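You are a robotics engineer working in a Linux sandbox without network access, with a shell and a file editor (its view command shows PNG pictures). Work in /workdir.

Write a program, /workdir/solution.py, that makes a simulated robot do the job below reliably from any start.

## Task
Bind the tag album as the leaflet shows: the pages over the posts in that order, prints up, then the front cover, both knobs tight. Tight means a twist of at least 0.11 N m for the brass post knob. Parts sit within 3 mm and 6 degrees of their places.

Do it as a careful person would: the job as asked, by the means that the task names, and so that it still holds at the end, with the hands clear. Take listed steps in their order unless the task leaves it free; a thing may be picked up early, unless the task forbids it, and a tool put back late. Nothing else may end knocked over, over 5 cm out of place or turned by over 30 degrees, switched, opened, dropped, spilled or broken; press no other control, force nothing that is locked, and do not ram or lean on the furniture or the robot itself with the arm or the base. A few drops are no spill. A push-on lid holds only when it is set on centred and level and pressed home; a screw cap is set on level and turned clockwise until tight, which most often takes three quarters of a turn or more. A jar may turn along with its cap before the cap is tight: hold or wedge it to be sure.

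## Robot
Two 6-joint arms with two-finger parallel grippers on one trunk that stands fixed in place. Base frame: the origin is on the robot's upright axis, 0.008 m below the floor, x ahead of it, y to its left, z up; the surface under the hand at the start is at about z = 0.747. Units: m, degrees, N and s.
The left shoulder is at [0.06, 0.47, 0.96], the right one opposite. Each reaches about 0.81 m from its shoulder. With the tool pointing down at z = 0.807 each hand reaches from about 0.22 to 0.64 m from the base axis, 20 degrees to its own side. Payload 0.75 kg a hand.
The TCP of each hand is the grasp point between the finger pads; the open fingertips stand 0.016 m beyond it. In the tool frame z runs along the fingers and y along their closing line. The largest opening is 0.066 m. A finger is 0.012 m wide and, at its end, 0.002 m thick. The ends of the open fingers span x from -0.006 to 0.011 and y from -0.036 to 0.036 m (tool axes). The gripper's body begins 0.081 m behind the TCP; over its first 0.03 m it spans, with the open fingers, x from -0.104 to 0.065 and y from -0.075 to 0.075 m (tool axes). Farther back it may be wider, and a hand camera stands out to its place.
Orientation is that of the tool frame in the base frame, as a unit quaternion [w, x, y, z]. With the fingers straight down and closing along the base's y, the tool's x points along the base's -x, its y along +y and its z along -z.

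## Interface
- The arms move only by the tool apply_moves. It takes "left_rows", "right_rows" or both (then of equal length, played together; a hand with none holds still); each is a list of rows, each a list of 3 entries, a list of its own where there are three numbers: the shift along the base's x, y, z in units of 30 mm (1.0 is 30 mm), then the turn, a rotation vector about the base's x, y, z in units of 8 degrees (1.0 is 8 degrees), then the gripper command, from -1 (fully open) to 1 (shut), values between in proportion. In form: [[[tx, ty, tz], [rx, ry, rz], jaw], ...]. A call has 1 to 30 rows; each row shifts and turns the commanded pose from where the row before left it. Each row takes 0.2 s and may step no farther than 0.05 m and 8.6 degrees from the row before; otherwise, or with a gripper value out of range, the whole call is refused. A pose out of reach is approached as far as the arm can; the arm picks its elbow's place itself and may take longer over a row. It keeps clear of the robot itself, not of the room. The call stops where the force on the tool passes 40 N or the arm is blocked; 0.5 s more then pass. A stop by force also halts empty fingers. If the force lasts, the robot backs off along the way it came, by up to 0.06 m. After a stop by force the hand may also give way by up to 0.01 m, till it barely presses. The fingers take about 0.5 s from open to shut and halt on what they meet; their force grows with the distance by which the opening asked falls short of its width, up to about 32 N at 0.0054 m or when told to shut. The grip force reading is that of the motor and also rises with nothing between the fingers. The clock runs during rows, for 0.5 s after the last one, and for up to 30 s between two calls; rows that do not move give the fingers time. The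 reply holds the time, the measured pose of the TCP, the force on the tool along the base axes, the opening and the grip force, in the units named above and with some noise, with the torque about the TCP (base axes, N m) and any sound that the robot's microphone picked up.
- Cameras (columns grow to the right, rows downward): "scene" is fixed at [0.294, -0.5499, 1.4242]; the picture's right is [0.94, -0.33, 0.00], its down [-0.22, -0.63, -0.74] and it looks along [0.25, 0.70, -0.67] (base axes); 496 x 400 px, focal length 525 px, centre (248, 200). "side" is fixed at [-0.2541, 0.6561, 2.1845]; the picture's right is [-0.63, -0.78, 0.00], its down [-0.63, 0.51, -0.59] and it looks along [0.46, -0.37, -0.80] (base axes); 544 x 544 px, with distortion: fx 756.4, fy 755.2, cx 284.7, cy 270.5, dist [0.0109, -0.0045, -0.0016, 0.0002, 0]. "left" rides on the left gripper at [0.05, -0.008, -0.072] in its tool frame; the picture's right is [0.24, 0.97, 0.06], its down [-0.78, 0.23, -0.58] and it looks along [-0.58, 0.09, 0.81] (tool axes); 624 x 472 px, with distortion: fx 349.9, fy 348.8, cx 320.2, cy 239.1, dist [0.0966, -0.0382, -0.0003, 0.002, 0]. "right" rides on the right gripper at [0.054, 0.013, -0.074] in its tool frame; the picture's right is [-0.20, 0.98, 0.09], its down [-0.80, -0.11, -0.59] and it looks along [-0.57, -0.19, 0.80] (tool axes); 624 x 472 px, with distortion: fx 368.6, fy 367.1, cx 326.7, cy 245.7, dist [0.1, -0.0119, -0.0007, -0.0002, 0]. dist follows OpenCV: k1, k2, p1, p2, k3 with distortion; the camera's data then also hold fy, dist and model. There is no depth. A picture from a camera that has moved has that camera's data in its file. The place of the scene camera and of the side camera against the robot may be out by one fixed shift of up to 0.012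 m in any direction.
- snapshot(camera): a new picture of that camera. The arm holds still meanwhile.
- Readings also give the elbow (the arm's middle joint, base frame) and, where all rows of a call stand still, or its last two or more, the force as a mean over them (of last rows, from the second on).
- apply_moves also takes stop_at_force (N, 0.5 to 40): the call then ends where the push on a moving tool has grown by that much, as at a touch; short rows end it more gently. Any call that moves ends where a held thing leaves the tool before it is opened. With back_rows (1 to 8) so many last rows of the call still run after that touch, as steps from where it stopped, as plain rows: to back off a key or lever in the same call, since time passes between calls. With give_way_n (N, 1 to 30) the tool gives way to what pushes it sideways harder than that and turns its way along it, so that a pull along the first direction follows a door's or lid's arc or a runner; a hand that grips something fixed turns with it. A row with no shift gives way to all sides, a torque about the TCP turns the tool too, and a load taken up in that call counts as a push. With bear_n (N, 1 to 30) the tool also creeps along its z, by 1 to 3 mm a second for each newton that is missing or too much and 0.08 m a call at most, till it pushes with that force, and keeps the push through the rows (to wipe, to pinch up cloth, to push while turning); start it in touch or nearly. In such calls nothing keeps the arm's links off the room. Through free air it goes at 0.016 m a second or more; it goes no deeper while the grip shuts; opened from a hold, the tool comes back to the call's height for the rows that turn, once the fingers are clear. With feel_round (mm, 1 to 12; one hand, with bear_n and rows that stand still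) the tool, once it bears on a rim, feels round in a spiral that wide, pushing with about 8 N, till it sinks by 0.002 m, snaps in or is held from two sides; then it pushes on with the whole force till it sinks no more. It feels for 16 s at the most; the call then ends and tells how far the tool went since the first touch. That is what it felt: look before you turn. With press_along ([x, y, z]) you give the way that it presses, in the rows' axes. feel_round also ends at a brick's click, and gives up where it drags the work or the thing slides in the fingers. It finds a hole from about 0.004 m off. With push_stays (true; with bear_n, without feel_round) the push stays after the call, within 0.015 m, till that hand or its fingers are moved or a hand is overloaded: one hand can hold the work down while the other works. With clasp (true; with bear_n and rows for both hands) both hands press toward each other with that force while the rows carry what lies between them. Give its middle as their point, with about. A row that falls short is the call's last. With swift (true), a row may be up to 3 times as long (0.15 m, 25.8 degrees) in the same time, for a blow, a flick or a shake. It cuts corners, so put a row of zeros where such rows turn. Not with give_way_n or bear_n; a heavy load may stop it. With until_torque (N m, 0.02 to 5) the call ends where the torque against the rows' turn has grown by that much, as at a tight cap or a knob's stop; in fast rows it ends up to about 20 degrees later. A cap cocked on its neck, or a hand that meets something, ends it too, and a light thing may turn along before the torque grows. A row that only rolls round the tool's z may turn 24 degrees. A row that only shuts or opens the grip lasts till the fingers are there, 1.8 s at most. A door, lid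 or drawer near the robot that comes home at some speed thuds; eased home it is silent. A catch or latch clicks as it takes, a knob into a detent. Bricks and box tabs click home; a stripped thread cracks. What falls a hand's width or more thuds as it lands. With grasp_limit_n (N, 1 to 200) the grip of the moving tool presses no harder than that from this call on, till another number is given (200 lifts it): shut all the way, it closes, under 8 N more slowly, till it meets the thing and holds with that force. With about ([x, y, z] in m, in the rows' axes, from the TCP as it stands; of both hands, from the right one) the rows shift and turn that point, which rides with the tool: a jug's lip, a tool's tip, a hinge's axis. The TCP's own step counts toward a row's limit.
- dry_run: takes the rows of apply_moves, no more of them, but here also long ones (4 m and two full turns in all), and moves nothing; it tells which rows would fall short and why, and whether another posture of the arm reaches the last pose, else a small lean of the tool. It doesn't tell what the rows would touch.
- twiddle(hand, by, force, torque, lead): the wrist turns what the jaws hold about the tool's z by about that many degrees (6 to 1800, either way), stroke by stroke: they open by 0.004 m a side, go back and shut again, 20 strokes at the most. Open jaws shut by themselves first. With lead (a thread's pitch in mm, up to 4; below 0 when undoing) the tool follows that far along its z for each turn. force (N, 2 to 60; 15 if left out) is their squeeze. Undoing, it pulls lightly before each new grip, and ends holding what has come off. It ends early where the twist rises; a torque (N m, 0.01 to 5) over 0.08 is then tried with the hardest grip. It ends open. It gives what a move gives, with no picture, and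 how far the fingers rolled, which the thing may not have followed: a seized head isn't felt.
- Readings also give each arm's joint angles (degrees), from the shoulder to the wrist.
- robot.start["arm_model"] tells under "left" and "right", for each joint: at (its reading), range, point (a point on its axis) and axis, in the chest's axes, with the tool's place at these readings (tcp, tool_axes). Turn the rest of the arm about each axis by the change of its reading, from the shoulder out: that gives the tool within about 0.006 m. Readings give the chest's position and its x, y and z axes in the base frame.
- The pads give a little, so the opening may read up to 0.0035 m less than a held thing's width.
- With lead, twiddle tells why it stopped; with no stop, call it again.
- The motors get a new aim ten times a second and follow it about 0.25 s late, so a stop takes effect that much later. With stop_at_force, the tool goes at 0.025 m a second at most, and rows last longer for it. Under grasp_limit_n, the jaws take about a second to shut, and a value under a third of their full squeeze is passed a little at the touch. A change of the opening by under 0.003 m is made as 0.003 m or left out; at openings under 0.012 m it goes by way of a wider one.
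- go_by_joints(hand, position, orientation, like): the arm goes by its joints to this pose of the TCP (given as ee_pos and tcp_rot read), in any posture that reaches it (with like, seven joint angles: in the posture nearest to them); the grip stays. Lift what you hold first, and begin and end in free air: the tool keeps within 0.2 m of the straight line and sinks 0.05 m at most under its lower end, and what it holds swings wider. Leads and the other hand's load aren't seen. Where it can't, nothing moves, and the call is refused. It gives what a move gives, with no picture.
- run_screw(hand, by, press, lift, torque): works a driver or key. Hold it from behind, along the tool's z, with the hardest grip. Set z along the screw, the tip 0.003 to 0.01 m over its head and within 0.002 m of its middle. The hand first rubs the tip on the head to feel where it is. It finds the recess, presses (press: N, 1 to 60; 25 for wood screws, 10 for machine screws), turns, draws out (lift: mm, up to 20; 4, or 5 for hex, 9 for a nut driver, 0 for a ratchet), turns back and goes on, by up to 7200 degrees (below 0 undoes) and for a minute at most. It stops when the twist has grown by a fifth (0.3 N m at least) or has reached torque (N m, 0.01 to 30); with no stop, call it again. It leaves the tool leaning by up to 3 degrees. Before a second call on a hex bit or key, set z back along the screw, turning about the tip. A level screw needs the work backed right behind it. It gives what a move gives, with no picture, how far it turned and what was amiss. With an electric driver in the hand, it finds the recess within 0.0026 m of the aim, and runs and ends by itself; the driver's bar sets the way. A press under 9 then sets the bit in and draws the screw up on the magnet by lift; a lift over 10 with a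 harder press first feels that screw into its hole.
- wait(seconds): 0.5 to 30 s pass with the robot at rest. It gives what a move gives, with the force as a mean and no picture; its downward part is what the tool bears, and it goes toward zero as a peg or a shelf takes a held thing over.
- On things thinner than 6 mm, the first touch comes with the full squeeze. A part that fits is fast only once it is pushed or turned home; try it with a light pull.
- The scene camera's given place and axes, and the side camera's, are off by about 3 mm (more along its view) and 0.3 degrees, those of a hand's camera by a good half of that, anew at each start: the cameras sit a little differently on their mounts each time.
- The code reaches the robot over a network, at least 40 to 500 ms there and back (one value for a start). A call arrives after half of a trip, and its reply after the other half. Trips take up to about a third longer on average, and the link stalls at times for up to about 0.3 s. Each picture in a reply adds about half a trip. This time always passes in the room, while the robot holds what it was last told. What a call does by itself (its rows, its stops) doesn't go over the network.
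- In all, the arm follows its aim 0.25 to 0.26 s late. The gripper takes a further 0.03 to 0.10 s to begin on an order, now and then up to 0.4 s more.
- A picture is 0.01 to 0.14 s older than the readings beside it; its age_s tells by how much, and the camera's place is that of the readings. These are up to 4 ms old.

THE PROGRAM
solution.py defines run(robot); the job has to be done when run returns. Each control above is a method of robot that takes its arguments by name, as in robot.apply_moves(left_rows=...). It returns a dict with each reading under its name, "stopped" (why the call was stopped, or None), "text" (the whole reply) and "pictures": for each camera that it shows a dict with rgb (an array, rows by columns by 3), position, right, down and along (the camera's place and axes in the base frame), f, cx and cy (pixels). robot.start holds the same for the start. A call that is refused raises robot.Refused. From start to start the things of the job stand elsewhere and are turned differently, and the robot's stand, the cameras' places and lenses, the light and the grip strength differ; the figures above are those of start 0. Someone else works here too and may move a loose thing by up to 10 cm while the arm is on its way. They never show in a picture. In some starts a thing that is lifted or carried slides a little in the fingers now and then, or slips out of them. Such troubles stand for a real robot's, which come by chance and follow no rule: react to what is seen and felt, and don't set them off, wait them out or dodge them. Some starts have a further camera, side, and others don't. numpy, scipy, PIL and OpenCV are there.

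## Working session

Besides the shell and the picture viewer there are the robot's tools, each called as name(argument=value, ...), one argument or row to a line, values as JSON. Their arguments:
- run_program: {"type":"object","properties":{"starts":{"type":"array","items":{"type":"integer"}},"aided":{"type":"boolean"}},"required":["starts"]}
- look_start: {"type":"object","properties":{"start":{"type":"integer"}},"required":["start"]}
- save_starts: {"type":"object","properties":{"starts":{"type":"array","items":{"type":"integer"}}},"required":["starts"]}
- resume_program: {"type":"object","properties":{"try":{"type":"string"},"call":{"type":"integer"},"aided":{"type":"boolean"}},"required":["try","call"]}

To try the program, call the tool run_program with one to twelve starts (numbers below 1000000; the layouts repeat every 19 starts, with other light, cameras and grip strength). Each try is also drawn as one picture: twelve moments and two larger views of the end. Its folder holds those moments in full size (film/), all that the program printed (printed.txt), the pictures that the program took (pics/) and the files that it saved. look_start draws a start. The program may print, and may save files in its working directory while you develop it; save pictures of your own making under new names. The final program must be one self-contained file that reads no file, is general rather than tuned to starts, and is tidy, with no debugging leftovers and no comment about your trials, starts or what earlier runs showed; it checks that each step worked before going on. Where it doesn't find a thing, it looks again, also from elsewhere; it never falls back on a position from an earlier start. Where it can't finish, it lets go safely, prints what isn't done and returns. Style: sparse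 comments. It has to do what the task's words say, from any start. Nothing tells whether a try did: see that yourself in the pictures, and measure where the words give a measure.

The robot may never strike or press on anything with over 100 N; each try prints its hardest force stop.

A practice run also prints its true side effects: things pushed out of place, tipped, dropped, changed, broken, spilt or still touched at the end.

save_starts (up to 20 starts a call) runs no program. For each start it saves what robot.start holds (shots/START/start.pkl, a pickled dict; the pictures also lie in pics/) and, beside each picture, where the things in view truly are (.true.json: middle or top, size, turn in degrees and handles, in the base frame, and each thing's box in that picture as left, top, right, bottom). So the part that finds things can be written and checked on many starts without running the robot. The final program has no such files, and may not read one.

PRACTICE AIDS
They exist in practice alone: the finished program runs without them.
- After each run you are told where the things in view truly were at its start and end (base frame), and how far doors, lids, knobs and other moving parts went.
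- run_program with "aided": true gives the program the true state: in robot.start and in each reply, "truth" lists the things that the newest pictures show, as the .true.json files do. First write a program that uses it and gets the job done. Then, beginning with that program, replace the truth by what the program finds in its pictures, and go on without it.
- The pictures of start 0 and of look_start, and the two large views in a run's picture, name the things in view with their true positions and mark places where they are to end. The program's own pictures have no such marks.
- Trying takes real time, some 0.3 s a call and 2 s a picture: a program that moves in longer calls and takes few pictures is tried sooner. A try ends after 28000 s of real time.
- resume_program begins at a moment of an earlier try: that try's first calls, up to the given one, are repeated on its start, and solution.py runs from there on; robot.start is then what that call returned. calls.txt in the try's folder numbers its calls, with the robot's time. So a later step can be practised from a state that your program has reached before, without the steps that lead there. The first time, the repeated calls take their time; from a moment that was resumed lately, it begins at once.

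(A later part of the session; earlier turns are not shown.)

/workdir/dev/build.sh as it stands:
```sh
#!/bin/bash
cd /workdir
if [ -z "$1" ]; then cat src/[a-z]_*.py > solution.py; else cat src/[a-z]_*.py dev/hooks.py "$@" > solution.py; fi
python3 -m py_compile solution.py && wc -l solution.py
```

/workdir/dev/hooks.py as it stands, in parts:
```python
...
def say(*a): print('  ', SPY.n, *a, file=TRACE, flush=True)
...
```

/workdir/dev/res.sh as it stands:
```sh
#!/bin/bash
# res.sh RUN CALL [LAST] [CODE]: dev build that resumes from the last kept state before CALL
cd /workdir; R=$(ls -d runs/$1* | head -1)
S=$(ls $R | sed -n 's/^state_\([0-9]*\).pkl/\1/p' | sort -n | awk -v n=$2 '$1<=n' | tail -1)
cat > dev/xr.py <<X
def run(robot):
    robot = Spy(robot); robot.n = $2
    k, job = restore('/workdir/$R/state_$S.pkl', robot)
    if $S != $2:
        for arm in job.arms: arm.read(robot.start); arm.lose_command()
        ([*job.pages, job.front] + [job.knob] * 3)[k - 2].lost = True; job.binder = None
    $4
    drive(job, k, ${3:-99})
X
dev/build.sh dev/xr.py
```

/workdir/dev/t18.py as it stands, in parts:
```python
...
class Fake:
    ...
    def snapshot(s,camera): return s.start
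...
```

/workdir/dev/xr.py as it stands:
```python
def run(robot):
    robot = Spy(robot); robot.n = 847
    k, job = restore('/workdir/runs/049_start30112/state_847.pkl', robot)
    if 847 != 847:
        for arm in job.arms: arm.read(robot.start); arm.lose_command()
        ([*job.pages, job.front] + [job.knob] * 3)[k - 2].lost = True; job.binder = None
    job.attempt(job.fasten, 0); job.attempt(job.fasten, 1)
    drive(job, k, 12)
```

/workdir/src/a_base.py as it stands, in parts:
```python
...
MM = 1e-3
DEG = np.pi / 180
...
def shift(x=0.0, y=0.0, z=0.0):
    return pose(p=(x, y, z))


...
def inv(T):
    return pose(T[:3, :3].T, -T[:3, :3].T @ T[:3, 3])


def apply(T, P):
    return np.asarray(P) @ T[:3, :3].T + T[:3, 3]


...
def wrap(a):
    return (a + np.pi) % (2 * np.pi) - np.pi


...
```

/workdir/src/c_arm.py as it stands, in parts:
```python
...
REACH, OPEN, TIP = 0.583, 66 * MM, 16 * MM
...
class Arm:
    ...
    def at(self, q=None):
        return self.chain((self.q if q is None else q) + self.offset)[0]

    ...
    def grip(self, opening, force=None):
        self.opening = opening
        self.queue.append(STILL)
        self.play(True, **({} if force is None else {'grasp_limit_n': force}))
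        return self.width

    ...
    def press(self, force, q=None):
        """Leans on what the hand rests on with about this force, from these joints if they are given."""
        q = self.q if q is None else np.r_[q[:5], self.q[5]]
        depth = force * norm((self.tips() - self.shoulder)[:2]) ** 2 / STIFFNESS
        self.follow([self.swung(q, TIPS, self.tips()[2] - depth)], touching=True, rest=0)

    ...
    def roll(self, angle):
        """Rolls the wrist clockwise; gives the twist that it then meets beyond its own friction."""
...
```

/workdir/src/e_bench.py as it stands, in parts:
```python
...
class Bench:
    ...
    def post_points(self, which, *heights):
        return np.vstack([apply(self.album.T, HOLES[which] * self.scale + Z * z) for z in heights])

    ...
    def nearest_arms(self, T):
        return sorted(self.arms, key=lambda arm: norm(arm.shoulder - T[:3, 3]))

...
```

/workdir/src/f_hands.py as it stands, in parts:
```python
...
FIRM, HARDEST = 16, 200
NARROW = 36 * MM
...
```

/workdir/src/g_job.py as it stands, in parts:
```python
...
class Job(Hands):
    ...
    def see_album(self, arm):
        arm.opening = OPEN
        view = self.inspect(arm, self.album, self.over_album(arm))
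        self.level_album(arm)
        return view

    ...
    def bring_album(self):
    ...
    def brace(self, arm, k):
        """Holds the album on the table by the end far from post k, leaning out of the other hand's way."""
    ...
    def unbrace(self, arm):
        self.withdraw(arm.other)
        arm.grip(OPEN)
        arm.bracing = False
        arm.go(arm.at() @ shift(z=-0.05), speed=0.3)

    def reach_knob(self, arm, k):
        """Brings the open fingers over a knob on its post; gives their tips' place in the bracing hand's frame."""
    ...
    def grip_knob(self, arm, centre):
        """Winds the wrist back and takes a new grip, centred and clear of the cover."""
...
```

```bash
cd /workdir && cat > dev/probe.py <<'E'
def probe(job, k):
    job.bring_album()
    arm = job.nearest_arms(shift(*job.post_points([k], 0)[0]))[0]
    job.see_album(arm.other)
    job.brace(arm.other, k)
    centre = job.reach_knob(arm, k)
    def angle():
        t = SPY.snapshot(camera=arm.side).get('truth') or []
        g = lambda n, s: next((x['yaw'] for x in t if n in x['name'] and x['centre'][0] < 0.35 and s(x)), np.nan)
        return np.rad2deg(wrap((g('knob', lambda x: (x['centre'][1] - job.album.T[1, 3]) * arm.sign > 0) - g('back', lambda x: 1)) * DEG))
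    out = f'probe {k} @{SPY.n}: '
    for stroke in range(3):
        job.grip_knob(arm, centre)
        out += '[%.0f] ' % angle(); T = [0]
        start = apply(inv(arm.at()) @ arm.other.at(), centre)[0]
        for _ in range(16):
            T.append(arm.roll(3 * DEG)); out += '%.0f:%.0f ' % (angle(), 100 * T[-1])
            if np.mean(T[-2:]) > 0.17 or abs(apply(inv(arm.at()) @ arm.other.at(), centre)[0] - start) > 1.8 * MM: break
        arm.roll(-1 * DEG); arm.grip(NARROW)
        if np.mean(T[-2:]) > 0.17: break
    print(out); say(out)
    job.unbrace(arm.other)
E
sed -i 's#dev/build.sh dev/xr.py#dev/build.sh dev/probe.py dev/xr.py#' dev/res.sh
dev/res.sh 049_start30112 580 10 "[job.attempt(*s) for s in [(probe, job, 0), (probe, job, 0), (job.fasten, 1)] + [(probe, job, j) for j in (1, 0, 1, 0, 1, 0)]]"
```

```text
1970 solution.py
```

resume_program(
  try="049_start30112",
  call=580,
  aided=true,
)

```text
start 30112: the program ran to its end; ended at 2073 s after 739 calls; force stops 0; side effects: none; picture: runs/053_start30112/film.png
truly, at the start (base frame, m): album back cover middle [0.514, -0.048, 0.77], turned -38.0 degrees; blue album page middle [0.66, -0.184, 0.763], turned 85.0 degrees; yellow album page middle [0.51, -0.264, 0.763], turned -81.0 degrees; red album page middle [0.639, 0.159, 0.761], turned -78.0 degrees; green album page middle [0.489, 0.14, 0.761], turned 87.0 degrees; pink album page middle [0.625, 0.253, 0.761], turned -59.0 degrees; purple album page middle [0.52, -0.178, 0.763], turned -83.0 degrees; orange album page middle [0.658, -0.276, 0.763], turned 104.0 degrees; album front cover middle [0.478, 0.236, 0.762], turned -70.0 degrees; brass post knob middle [0.631, -0.333, 0.76], turned -175.0 degrees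; brass post knob middle [0.51, -0.319, 0.76], turned 35.0 degrees; cover board middle [0.581, -0.258, 0.752], turned -94.0 degrees; page board middle [0.552, 0.198, 0.751], turned -84.0 degrees
truly, at the end (base frame, m): album back cover middle [0.274, 0.001, 0.77], turned -5.0 degrees; blue album page middle [0.275, 0.006, 0.752], turned -4.0 degrees; yellow album page middle [0.275, 0.005, 0.756], turned -4.0 degrees; red album page middle [0.274, 0.006, 0.761], turned -5.0 degrees; green album page middle [0.274, 0.004, 0.766], turned -4.0 degrees; pink album page middle [0.274, 0.005, 0.771], turned -4.0 degrees; purple album page middle [0.274, 0.006, 0.775], turned -5.0 degrees; orange album page middle [0.274, 0.005, 0.78], turned -5.0 degrees; album front cover middle [0.273, 0.002, 0.785], turned -5.0 degrees; brass post knob middle [0.252, -0.03, 0.795], turned 10.0 degrees; brass post knob middle [0.257, 0.035, 0.795], turned 180.0 degrees; page board middle [0.552, 0.198, 0.751], turned -84.0 degrees; cover board middle [0.581, -0.258, 0.752], turned -94.0 degrees
probe 0 @596: [-123] -126:7 -128:11 -131:7 -134:6 -137:10 -140:7 -142:8 -145:17 -146:13 -146:6 -146:8 -146:8 -146:20 -147:23 
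probe 0 @662: [-147] -147:3 -147:14 -147:15 -147:20 
probe 1 @964: [20] 20:11 20:9 20:15 20:15 20:17 19:13 [19] 19:4 19:15 19:15 19:17 19:13 19:-4 [19] 19:10 19:9 18:12 18:18 18:11 18:13 
probe 0 @1049: [-147] -147:9 -147:7 -147:4 -147:13 -147:19 -147:20 
probe 1 @1096: [19] 19:6 18:9 18:10 18:12 17:14 17:-4 [17] 17:7 17:13 17:12 16:13 16:12 16:13 [16] 16:0 15:10 15:8 15:12 15:11 14:17 14:-6 
probe 0 @1192: [-147] -149:3 -152:2 -155:6 -158:8 -161:6 -164:9 -167:4 -170:7 -172:2 -172:8 -172:4 -175:14 -175:15 -176:19 -176:25 
probe 1 @1250: [15] 15:3 15:-0 15:7 15:11 15:18 14:17 
probe 0 @1292: [-176] -175:8 -175:5 -175:15 -175:16 -175:19 
941 twist 0.241 r 2 steps 27.1
1319 DONE
```

```bash
cd /workdir && cp final_v1.py solution.py
```

```text
(no output)
```

```bash
cd /workdir && cat > dev/probe.py <<'E'
def angle(job, arm):
    t = SPY.snapshot(camera=arm.side).get('truth') or []
    g = lambda n, s: next((x['yaw'] for x in t if n in x['name'] and x['centre'][0] < 0.35 and s(x)), np.nan)
    return np.rad2deg(wrap((g('knob', lambda x: (x['centre'][1] - job.album.T[1, 3]) * arm.sign > 0) - g('back', lambda x: 1)) * DEG))
def feel(job, arm, centre, tag, press=0):
    out = f'{tag} @{SPY.n}: '
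    for stroke in range(2):
        job.grip_knob(arm, centre)
        if press: arm.press(press)
        last = angle(job, arm); out += '[%.0f] ' % last; T = [0]
        start = apply(inv(arm.at()) @ arm.other.at(), centre)[0]
        for _ in range(18):
            T.append(arm.roll(3 * DEG)); a = angle(job, arm); out += ('%.0f:' % a) * (abs(a - last) > 0.5) + '%.0f ' % (100 * T[-1]); last = a
            if np.mean(T[-2:]) > 0.17 or abs(apply(inv(arm.at()) @ arm.other.at(), centre)[0] - start) > 1.8 * MM: break
        arm.roll(-1 * DEG)
        if press: arm.press(0)
        arm.grip(NARROW)
        if np.mean(T[-2:]) > 0.17: break
    print(out); say(out)
def probe(job, k, more=False):
    job.bring_album()
    arm = job.nearest_arms(shift(*job.post_points([k], 0)[0]))[0]
    job.see_album(arm.other)
    job.brace(arm.other, k)
    centre = job.reach_knob(arm, k)
    feel(job, arm, centre, f'probe {k} bw {arm.other.width}')
    if more:
        arm.other.grip(OPEN); arm.other.grip(0, FIRM); feel(job, arm, centre, '  reshut')
        arm.other.press(5); feel(job, arm, centre, '  brace down'); arm.other.press(0)
        feel(job, arm, centre, '  knob down', 4)
    job.unbrace(arm.other)
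E
sed -i 's/(abs(a - last) > 0.5)/int(abs(a - last) > 0.5)/' dev/probe.py
dev/res.sh 049_start30119 574 10 "[job.attempt(*s) for s in [(probe, job, 0, True), (job.fasten, 1), (probe, job, 0, True), (probe, job, 1, True)] + [(probe, job, j) for j in (0, 1) * 4]]; keep(job, 12)"
```

```text
1979 solution.py
```

resume_program(
  try="049_start30119",
  call=574,
  aided=true,
)

```text
start 30119: the program ran to its end; ended at 1940 s after 994 calls; force stops 0; side effects: the hand isn't clear of tj orange; picture: runs/054_start30119/film.png
truly, at the start (base frame, m): album back cover middle [0.515, -0.041, 0.764], turned 46.0 degrees; blue album page middle [0.625, 0.159, 0.758], turned 74.0 degrees; yellow album page middle [0.612, -0.149, 0.757], turned 94.0 degrees; red album page middle [0.617, 0.269, 0.758], turned 111.0 degrees; green album page middle [0.616, -0.25, 0.757], turned 123.0 degrees; pink album page middle [0.496, 0.153, 0.758], turned 75.0 degrees; purple album page middle [0.486, -0.252, 0.757], turned -82.0 degrees; orange album page middle [0.48, -0.156, 0.757], turned -91.0 degrees; album front cover middle [0.493, 0.251, 0.758], turned -56.0 degrees; brass post knob middle [0.587, -0.326, 0.754], turned 51.0 degrees; brass post knob middle [0.509, -0.349, 0.754], turned -73.0 degrees; cover board middle [0.55, -0.239, 0.747], turned -87.0 degrees; page board middle [0.552, 0.207, 0.748], turned -85.0 degrees
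truly, at the end (base frame, m): album back cover middle [0.274, 0.001, 0.764], turned 3.0 degrees; blue album page middle [0.274, 0.004, 0.747], turned 3.0 degrees; yellow album page middle [0.275, 0.004, 0.751], turned 3.0 degrees; red album page middle [0.274, 0.005, 0.756], turned 3.0 degrees; green album page middle [0.275, 0.005, 0.76], turned 3.0 degrees; pink album page middle [0.273, 0.004, 0.764], turned 3.0 degrees; purple album page middle [0.274, 0.004, 0.769], turned 3.0 degrees; orange album page middle [0.274, 0.005, 0.773], turned 3.0 degrees; album front cover middle [0.274, 0.0, 0.778], turned 3.0 degrees; brass post knob middle [0.255, 0.03, 0.787], turned -85.0 degrees; brass post knob middle [0.258, -0.03, 0.787], turned 144.0 degrees; cover board middle [0.55, -0.239, 0.747], turned -87.0 degrees; page board middle [0.552, 0.208, 0.748], turned -85.0 degrees; yellow t-shirt middle [0.378, -0.709, 0.768], its own corners (two of the hem, then the upper outer ends) [[0.441, -0.725, 0.742], [0.41, -0.639, 0.742], [0.379, -0.612, 0.741], [0.424, -0.79, 0.741]], the middle of its top edge [0.278, -0.691, 0.742], 20% lying open
probe 0 bw 0.0536 @590: [7] 6:7 5:12 3:10 0:11 -3:11 -6:10 -9:12 -11:9 -13:11 -16:13 -19:10 -21:11 -24:11 -27:12 -30:13 -33:13 -36:13 -39:14 [-39] -41:10 -44:12 -47:14 -50:10 -53:13 -56:12 -59:12 -62:9 -65:14 -68:14 -71:13 -74:14 -77:17 -80:16 -83:15 -86:15 -89:16 -92:15 
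  reshut @682: [-91] 12 -92:9 8 5 13 16 19 
  brace down @706: [-92] 13 9 8 0 10 9 20 16 
  knob down @732: [-92] 8 12 5 4 9 16 19 
probe 0 bw 0.0536 @1014: [-89] 9 3 4 10 17 17 19 
  reshut @1038: [-89] -3 4 9 9 10 17 15 2 -1 [-89] 11 11 6 6 17 19 
  brace down @1084: [-89] 7 2 9 11 17 18 
  knob down @1102: [-89] 4 1 4 13 -90:16 -89:21 
probe 1 bw 0.0536 @1141: [-91] -93:3 -96:6 -99:3 -102:4 -105:5 -108:7 -111:9 -114:5 -117:5 -120:6 -123:9 -126:8 -129:7 -132:7 -135:10 -138:11 -141:8 -144:9 [-143] -146:9 -148:7 -152:13 -154:10 -158:8 -160:11 -163:13 -166:13 -170:13 -172:14 -175:13 -178:12 179:14 176:13 173:15 170:13 14 13 
  reshut @1228: [170] 169:15 166:17 163:17 160:13 157:14 154:17 151:19 
  brace down @1248: [151] 149:18 146:19 
  knob down @1258: [146] 144:14 141:22 
probe 0 bw 0.0536 @1289: [-89] 10 6 7 16 20 
probe 1 bw 0.0536 @1330: [141] 21 21 
probe 0 bw 0.0536 @1362: [-88] -89:3 2 6 14 21 
probe 1 bw 0.0536 @1399: [141] 19 18 
probe 0 bw 0.0536 @1433: [-89] -1 8 12 22 19 
probe 1 bw 0.0536 @1470: [141] 18 22 
probe 0 bw 0.0536 @1507: [-88] 2 9 -89:12 19 20 
probe 1 bw 0.0536 @1550: [141] 24 16 
992 twist 0.174 r 6 steps 29.1
1568 DONE
```

```bash
cd /workdir && cp final_v1.py solution.py
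```

```text
(no output)
```

```bash
cd /workdir && ls src dev && wc -l src/* && cat src/g_job.py | sed -n 1,420p
```

```text
dev:
build.sh
cams004.pkl
caps.pkl
ed.py
edges.pkl
fits004.pkl
full.py
hooks.py
kn.py
knobs.pkl
kt.py
kz.py
leaf.pkl
leaf3d.pkl
lib.py
mont.py
multi.py
ov.py
ov2.py
pr1.pkl
pr2.pkl
probe.py
probe_ramp.py
probe_tight.py
res.sh
sheet.py
show.py
st.py
t1.py
t10.py
t11.py
t12.py
t13.py
t14.py
t15.py
t16.py
t17.py
t18.py
t19.py
t2.py
t20.py
t21.py
t22.py
t23.py
t24.py
t25.py
t26.py
t27.py
t28.py
t29.py
t3.py
t30.py
t31.py
t32.py
t33.py
t34.py
t4.py
t40.py
t41.py
t5.py
t50.py
t51.py
t52.py
t53.py
t54.py
t6.py
t60.py
t61.py
t62.py
t63.py
t64.py
t65.py
t66.py
t67.py
t68.py
t69.py
t7.py
t70.py
t71.py
t72.py
t8.py
t9.py
t90.py
t91.py
t92.py
t93.py
tr.py
x1.py
x2.py
x3.py
x4.py
x5.py
x6.py
x7.py
xc.py
xk.py
xr.py

src:
a_base.py
b_vision.py
c_arm.py
d_scene.py
e_bench.py
f_hands.py
g_job.py
   93 src/a_base.py
  432 src/b_vision.py
  302 src/c_arm.py
  102 src/d_scene.py
  316 src/e_bench.py
  232 src/f_hands.py
  366 src/g_job.py
 1843 total


# ---------------------------------------------------------------- the job

FOR_PAGES, FOR_KNOBS = (0.31, 0.0), (0.29, 0.0)
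WIND, ENTERED = 150 * DEG, 1.8 * MM
SEATED, TIGHT, AMPLY_TIGHT = 0.06, 0.12, 0.17
TRIES = 12


class Job(Hands):
    def __init__(self, robot):
        super().__init__(robot)
        self.binder = None

    def attempt(self, step, *args):
        """Does a step, and after any trouble frees the hands and begins it anew."""
        trouble = None
        for _ in range(TRIES):
            try:
                if trouble:
                    self.free_hands()
                return step(*args)
            except Trouble as error:
                trouble = error
        raise trouble

    def free_hands(self):
        self.binder = None
        for arm in sorted(self.arms, key=lambda arm: arm.bracing):
            part = arm.load
            if part and arm.grip(0) > 8 * MM:
                for T in self.free_places(arm, part):
                    if arm.load and arm.can(T @ inv(arm.held)):
                        self.put(arm, T)
                if arm.load:
                    self.touch_down(arm, self.table)
            if arm.load:
                self.let_go(arm)
                part.T, part.lost = flat(np.r_[part.T[:2, 3], self.table + 10 * MM], yaw_of(part.T)), True
            elif arm.bracing:
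                self.unbrace(arm)
            elif arm.opening < NARROW:
                arm.grip(NARROW)
            self.rise(arm)

    def over_album(self, arm):
        hands = [tips_at(self.album.T[:3, 3], yaw_of(self.album.T) + side * 90 * DEG) for side in (-1, 1)]
        return arm.within_reach(min(hands, key=lambda T: abs(heading(T))))

    def see_album(self, arm):
        arm.opening = OPEN
        view = self.inspect(arm, self.album, self.over_album(arm))
        self.level_album(arm)
        return view

    def level_album(self, arm):
        """Takes the album's height as the median of what this arm has seen."""
        arm.levels.append(self.album.T[2, 3])
        self.album.T[2, 3], self.binder = np.median(arm.levels), arm
        if self.better_places():
            raise Trouble('the album has moved')

    def better_places(self):
        """Where the album should go, if it isn't there: lengthwise for the pages, crosswise for the knobs."""
        if self.front in self.stack:
            T = flat((*FOR_KNOBS, self.table + BACK.thick * self.scale), 0)
            return [T] if strays(T, self.album.T, slack(25, 25, 20, 20)) else []
        return self.lying(self.album, [FOR_PAGES]) if norm(self.album.T[:2, 3] - FOR_PAGES) > 0.03 else []

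    def bring_album(self):
        self.find(self.album)
        places = self.better_places()
        if places:
            other = self.in_the_way(self.album, places[0])
            if other:
                self.carry(other, self.free_places)
            self.arms[0].levels, self.arms[1].levels = [], []
            self.carry(self.album, lambda arm, part: places)

    def fetch(self, part, seats):
        """Takes a part so that it can be set down in one of these poses on the album."""
        def goals(arm):
            return [[raised(self.album.T @ seat, dz) for dz in (self.height() - 0.04, 0.015)] for seat in seats]

        self.find(part)
        if not self.choose(part, goals):
            self.carry(part, self.free_places)
        plan = self.choose(part, goals)
        if plan is None:
            raise Trouble(f'{part.name} cannot be brought to the album')
        arm, grasp, _ = plan
        if arm is not self.binder:
            self.see_album(arm)
        self.take(arm, part, grasp)
        return arm

    def fit_posts(self, views, which):
        """The posts' fit where they are expected, unless one that sets out from nearby is clearly better."""
        above = self.height() + 0.5 * MM if self.front in self.stack else -np.inf
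        poses = [self.album.T] + [shift(*d) @ self.album.T for d in ring(6) * 4 * MM]
        fits = [BrassFit(views, self.posts(which), T, slack(3, 0.4, 0.1, 1.5), (14, 8, 5, 3, 3), above) for T in poses]
        return max(fits, key=lambda fit: fit.hits.sum() + 8 * (fit is fits[0]))

    def see_posts(self, arm, seat, which):
        """Measures the posts from close by, past the part in the hand."""
        tips = (HOLES + Z * POST_H) * self.scale
        rims = apply(self.album.T, tips)[:, None] + ring(8) * 4 * MM
        views, unseen = [], which
        for span, k in itertools.product((0.05, 0.09), which):
            if k not in unseen:
                continue
            over = raised(self.album.T @ seat, 13 * MM) @ inv(arm.held)
            T = next(self.vantages(arm, over, rims[k], span, 250 * span), None)
            if T is None:
                raise Trouble(f'{arm.load.name} has turned in the hand')
            if norm(arm.at()[:2, 3] - over[:2, 3]) > 0.1:
                self.travel(arm, self.aloft(arm, T))
            arm.go(T, speed=0.5)
            view = arm.look()
            if self.in_hand(arm, view):
                self.blot_load(arm, view)
                views.append(view)
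                posts = self.fit_posts(views, which)
                unseen = [k for k, hits in zip(which, posts.hits) if hits < 10 or not any(
                    v.shows(v.pix(apply(inv(v.T), rims[k]))).all()
                    and brass_share(v, apply(posts.T, tips[k]) + ring(8) * POST_R) > 0.15 for v in views)]
        if unseen == which:
            raise Trouble('the posts are not where they were')
        self.album.T = levelled(posts.T)

    def offer(self, arm, seat, which):
        """Brings the held part's holes over the tips of these posts; gives the holes' middle and the tips' height."""
        self.see_posts(arm, seat, which)
        tip = (HOLES[which].mean(0) + Z * POST_H) * self.scale
        entry, point = self.album.T @ seat @ inv(arm.held), apply(arm.held @ inv(seat), tip)
        z = apply(self.album.T, tip)[2]
        self.lower(arm, entry, point, 1.2 * MM, 10 * MM)
        arm.swing(point, z + 4 * MM)
        arm.aim(entry, point, 0.6 * MM)
        return point, z

    def thread(self, arm, part, seat):
        """Slides a held part over the posts and down to the stack."""
        for _ in range(3):
            point, z = self.offer(arm, seat, BOTH)
            if arm.swing(point, z - 6.5 * MM, True) > z - 4.5 * MM:
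                arm.swing(point, z - 7.5 * MM, True, 1.5 * MM)
            seen = self.in_hand(arm, arm.look())
            if seen and apply(part.T, (HOLES - Z * part.shape.thick) * self.scale)[:, 2].max() < z - 3 * MM:
                break
            arm.swing(point, z + 13 * MM)
        else:
            raise Trouble(f'{part.name} does not go over the posts')
        goal = raised(self.album.T, self.height() + part.shape.thick * self.scale) @ inv(arm.held)
        floor = self.album.T[2, 3] + self.height() + 6 * MM * abs(goal[2, 0])
        arm.go(raised(goal, max(floor - apply(goal, TIPS)[2], 0) + 3 * MM), speed=0.15, touching=True)
        self.let_go(arm)

    def bind(self, part):
        """Lays a page or the front cover on the stack."""
        self.find(part)
        if not self.on_posts(part):
            if norm((part.T - self.album.T)[:2, 3]) < 0.09:
                self.carry(part, self.free_places)
            self.bring_album()
            seat = shift(z=(POST_H + part.shape.thick) * self.scale)
            self.thread(self.fetch(part, [seat]), part, seat)
        arm = min(self.arms, key=lambda arm: norm(arm.tips() - part.T[:3, 3]))
        self.stack.append(part)
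        try:
            part.T = raised(self.album.T, self.height())
            self.inspect(arm, part, self.over_album(arm))
            if not self.on_posts(part):
                raise Trouble(f'{part.name} is not on the posts')
            if part.T[2, 3] > self.album.T[2, 3] + self.height() + 2.5 * MM or tilt_of(part.T) > 4 * DEG:
                spine = apply(part.T, HOLES.mean(0) * 0.6)
                self.stroke(spine, np.r_[spine[:2], self.album.T[2, 3] + self.height()], heading(self.over_album(arm)))
                raise Trouble(f'{part.name} sticks on the posts')
        except Trouble:
            self.stack.pop()
            raise
        arm.levels.append(part.T[2, 3] - self.height())
        self.album.T = flat(np.r_[part.T[:2, 3], np.median(arm.levels)], yaw_of(part.T))

    def wound_back(self, arm, T):
        """This hand pose, rolled back as far as the wrist allows."""
        return arm.at(np.r_[arm.solve(T)[:5], -WIND * arm.spin])

    def set_on(self, arm, seat, k, stir=0.0):
        """Lowers the knob on a post and leans on it; tells how far below the post's tip its foot has got."""
        held = arm.held
        point, z = self.offer(arm, seat, [k])
        if arm.swing(point, z - 6 * MM, True) > z - ENTERED and stir:
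            arm.swing(point, z - 5 * MM, True, stir)
        arm.press(3)
        self.in_hand(arm, arm.look())
        if strays(held, arm.held, slack(1.2, 1, 5, 5)):
            raise Trouble('the knob has slid in the hand')
        return z - apply(arm.at(), point)[2]

    def cap(self, k):
        """Starts a knob on a post. A touch with the knob's rim first tells how deep it sits in the fingers."""
        top = (HOLES[k] + Z * (POST_H + KNOB.thick)) * self.scale
        self.find(self.knob)
        for _ in range(4):
            if tilt_of(self.knob.T) > 45 * DEG:
                self.stand_up(self.knob)
        arm = self.fetch(self.knob, [flat(top, yaw * DEG) for yaw in (0, 90, -90)])
        arm.held, hand = squared(arm.held, 1), self.wound_back(arm, tips_at(apply(self.album.T, top)))
        seat = flat(top, yaw_of(inv(self.album.T) @ hand @ arm.held))
        depth = self.set_on(arm, seat @ shift(y=4.5 * MM), k)
        if abs(depth) > 3.5 * MM:
            raise Trouble('the knob does not meet its post')
        sight = apply(arm.held, -Z * KNOB.thick / 2) - arm.eye()[:3, 3]
        arm.held = shift(*-sight * depth / sight[2]) @ arm.held
        for aside in (0, 0), (0, 0), (1, 0), (-1, 0), (0, 1), (0, -1):
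            arm.swing(TIPS, arm.tips()[2] + 12 * MM)
            if ENTERED < self.set_on(arm, seat @ shift(*np.array(aside) * MM), k, 1.2 * MM) < 6 * MM:
                break
        else:
            raise Trouble('the knob does not go on its post')
        arm.roll(WIND - arm.winding())
        arm.press(0)
        self.let_go(arm)
        self.knob = Part(KNOB, None, self.knob.name)

    def capped(self, arm, k):
        """Whether a knob shows on post k."""
        for _ in range(3):
            view = self.see_album(arm)
            T, body = shift(*self.post_points([k], self.height() + 16 * MM)[0]), KNOB.body * self.scale
            if view.shows(view.pix(apply(inv(view.T) @ T, body))).mean() > 0.85:
                break
        return BrassFit([view], [body], T, slack(2, 2, 0.1, 0.1)).hits[0] >= 19

    def brace(self, arm, k):
        """Holds the album on the table by the end far from post k, leaning out of the other hand's way."""
        end = -np.sign(HOLES[k, 1])
        grasp = tips_at([0, end * 37 * MM * self.scale, 0], end * 90 * DEG, -43 * DEG)
        self.seize(arm, self.album, grasp)
        arm.bracing = True
        if abs(arm.width - 2 * BACK.half[0] * self.scale) > 5 * MM:
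            raise Trouble('the album is not in the hand')

    def unbrace(self, arm):
        self.withdraw(arm.other)
        arm.grip(OPEN)
        arm.bracing = False
        arm.go(arm.at() @ shift(z=-0.05), speed=0.3)

    def reach_knob(self, arm, k):
        """Brings the open fingers over a knob on its post; gives their tips' place in the bracing hand's frame."""
        def hand():
            return tips_at(self.post_points([k], self.height() + 6 * MM)[0], -arm.sign * 90 * DEG)

        arm.opening = OPEN
        self.travel(arm, self.aloft(arm, hand()))
        if not self.spot(self.album, arm.look()):
            raise Trouble('the album is not where it was')
        self.level_album(arm)
        arm.opening = NARROW
        self.lower(arm, hand(), TIPS, 1.5 * MM, 16 * MM)
        return apply(inv(arm.other.at()) @ hand(), TIPS)

    def grip_knob(self, arm, centre):
        """Winds the wrist back and takes a new grip, centred and clear of the cover."""
        arm.roll(-WIND - arm.winding())
            goal = apply(arm.other.at(), centre)
            if norm((goal - arm.tips()) @ arm.at()[:3, :3] / [1, 1.3, 1.6]) < (1.1 + 0.2 * n) * MM:
                break
            if n == 6:
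                raise Trouble('the fingers do not get round a knob')
            self.lower(arm, self.wound_back(arm, tips_at(goal)), TIPS, 0.6 * MM, 15 * MM)
            arm.swing(TIPS, goal[2] + 5 * MM)
            arm.swing(TIPS, goal[2], True)
        if abs(arm.grip(0, HARDEST) - 2 * KNOB.half[0] * self.scale) > 3 * MM:
            raise Trouble('the knob is not on its post')

    def run_down(self, arm, centre):
        """Turns the knob while it runs freely; gives the twist at the end and the centre that the hand circled."""
        poses, twist = [], 0
        while arm.winding() < WIND - 8 * DEG and twist < SEATED:
            poses.append(inv(arm.other.at()) @ arm.at())
            twist = arm.roll(min(22 * DEG, WIND - arm.winding()))
            if twist > SEATED:
                twist = min(twist, arm.roll(4 * DEG) * 1.3)
            else:
                arm.idle_torques.append(arm.torque)
        if len(poses) > 7:
            poses = arm.other.at() @ poses
            rows = np.vstack([np.c_[np.eye(2), T[:2, :2]] for T in poses])
            circle = np.linalg.lstsq(rows, np.ravel([apply(T, TIPS)[:2] for T in poses]), rcond=None)[0]
            centre = apply(inv(arm.other.at()), np.r_[circle[:2], apply(arm.other.at(), centre)[2]])
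        return twist, centre

    def tighten(self, arm, centre):
        """Turns a seated knob in small steps till it is amply tight or the fingers slip; gives the highest twist."""
        def offset():
            return apply(inv(arm.at()) @ arm.other.at(), centre)[0]

        start, twists, best = offset(), [arm.roll(4 * DEG)], 0
        for _ in range(11):
            if best >= AMPLY_TIGHT or abs(offset() - start) > 1.8 * MM or arm.winding() > WIND + 8 * DEG:
                break
            twists.append(arm.roll(4 * DEG))
            best = max(best, np.mean(twists[-2:]))
        return best

    def fasten(self, k):
        """Runs a knob down its post and tightens it, while the other hand keeps the album from turning along."""
        self.bring_album()
        arm = self.nearest_arms(shift(*self.post_points([k], 0)[0]))[0]
        if not self.capped(arm.other, k):
            self.cap(k)
            if not self.capped(arm.other, k):
                raise Trouble('the knob has not stayed on its post')
        self.brace(arm.other, k)
        centre = self.reach_knob(arm, k)
        twists = [0]
        for _ in range(16):
            self.grip_knob(arm, centre)
            twist, centre = self.run_down(arm, centre) if twists[-1] < SEATED else (SEATED, centre)
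            if twist >= SEATED:
                twist = self.tighten(arm, centre) if arm.winding() < WIND - 20 * DEG else SEATED
            arm.roll(-1 * DEG)
            arm.grip(NARROW)
            if twist >= AMPLY_TIGHT or min(twist, max(twists[-3:])) >= TIGHT:
                return self.unbrace(arm.other)
            twists.append(twist)
        raise Trouble('a knob does not get tight')

    def withdraw(self, arm):
        self.rise(arm)
        self.dismiss(arm)
        arm.play()

    def park(self):
        for arm in self.arms:
            self.withdraw(arm)

    def steps(self):
        yield 'finding the parts', self.survey
        yield 'reading the leaflet', self.read_leaflet
        for part in [*self.pages, self.front]:
            yield f'laying {part.name}', self.bind, part
        for k, name in enumerate(('first', 'second')):
            yield f'screwing the {name} knob on', self.fasten, k
        yield 'clearing the hands', self.park


def run(robot):
    job = Job(robot)
    for name, *step in job.steps():
        try:
            job.attempt(*step)
        except (Trouble, robot.Refused) as trouble:
            print(f'Not done: {name} and all that follows it, since {trouble}.')
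            try:
                job.attempt(job.free_hands)
                job.attempt(job.park)
            except (Trouble, robot.Refused):
                print('Not done: clearing the hands.')
            return
    print('The album is bound.')
```

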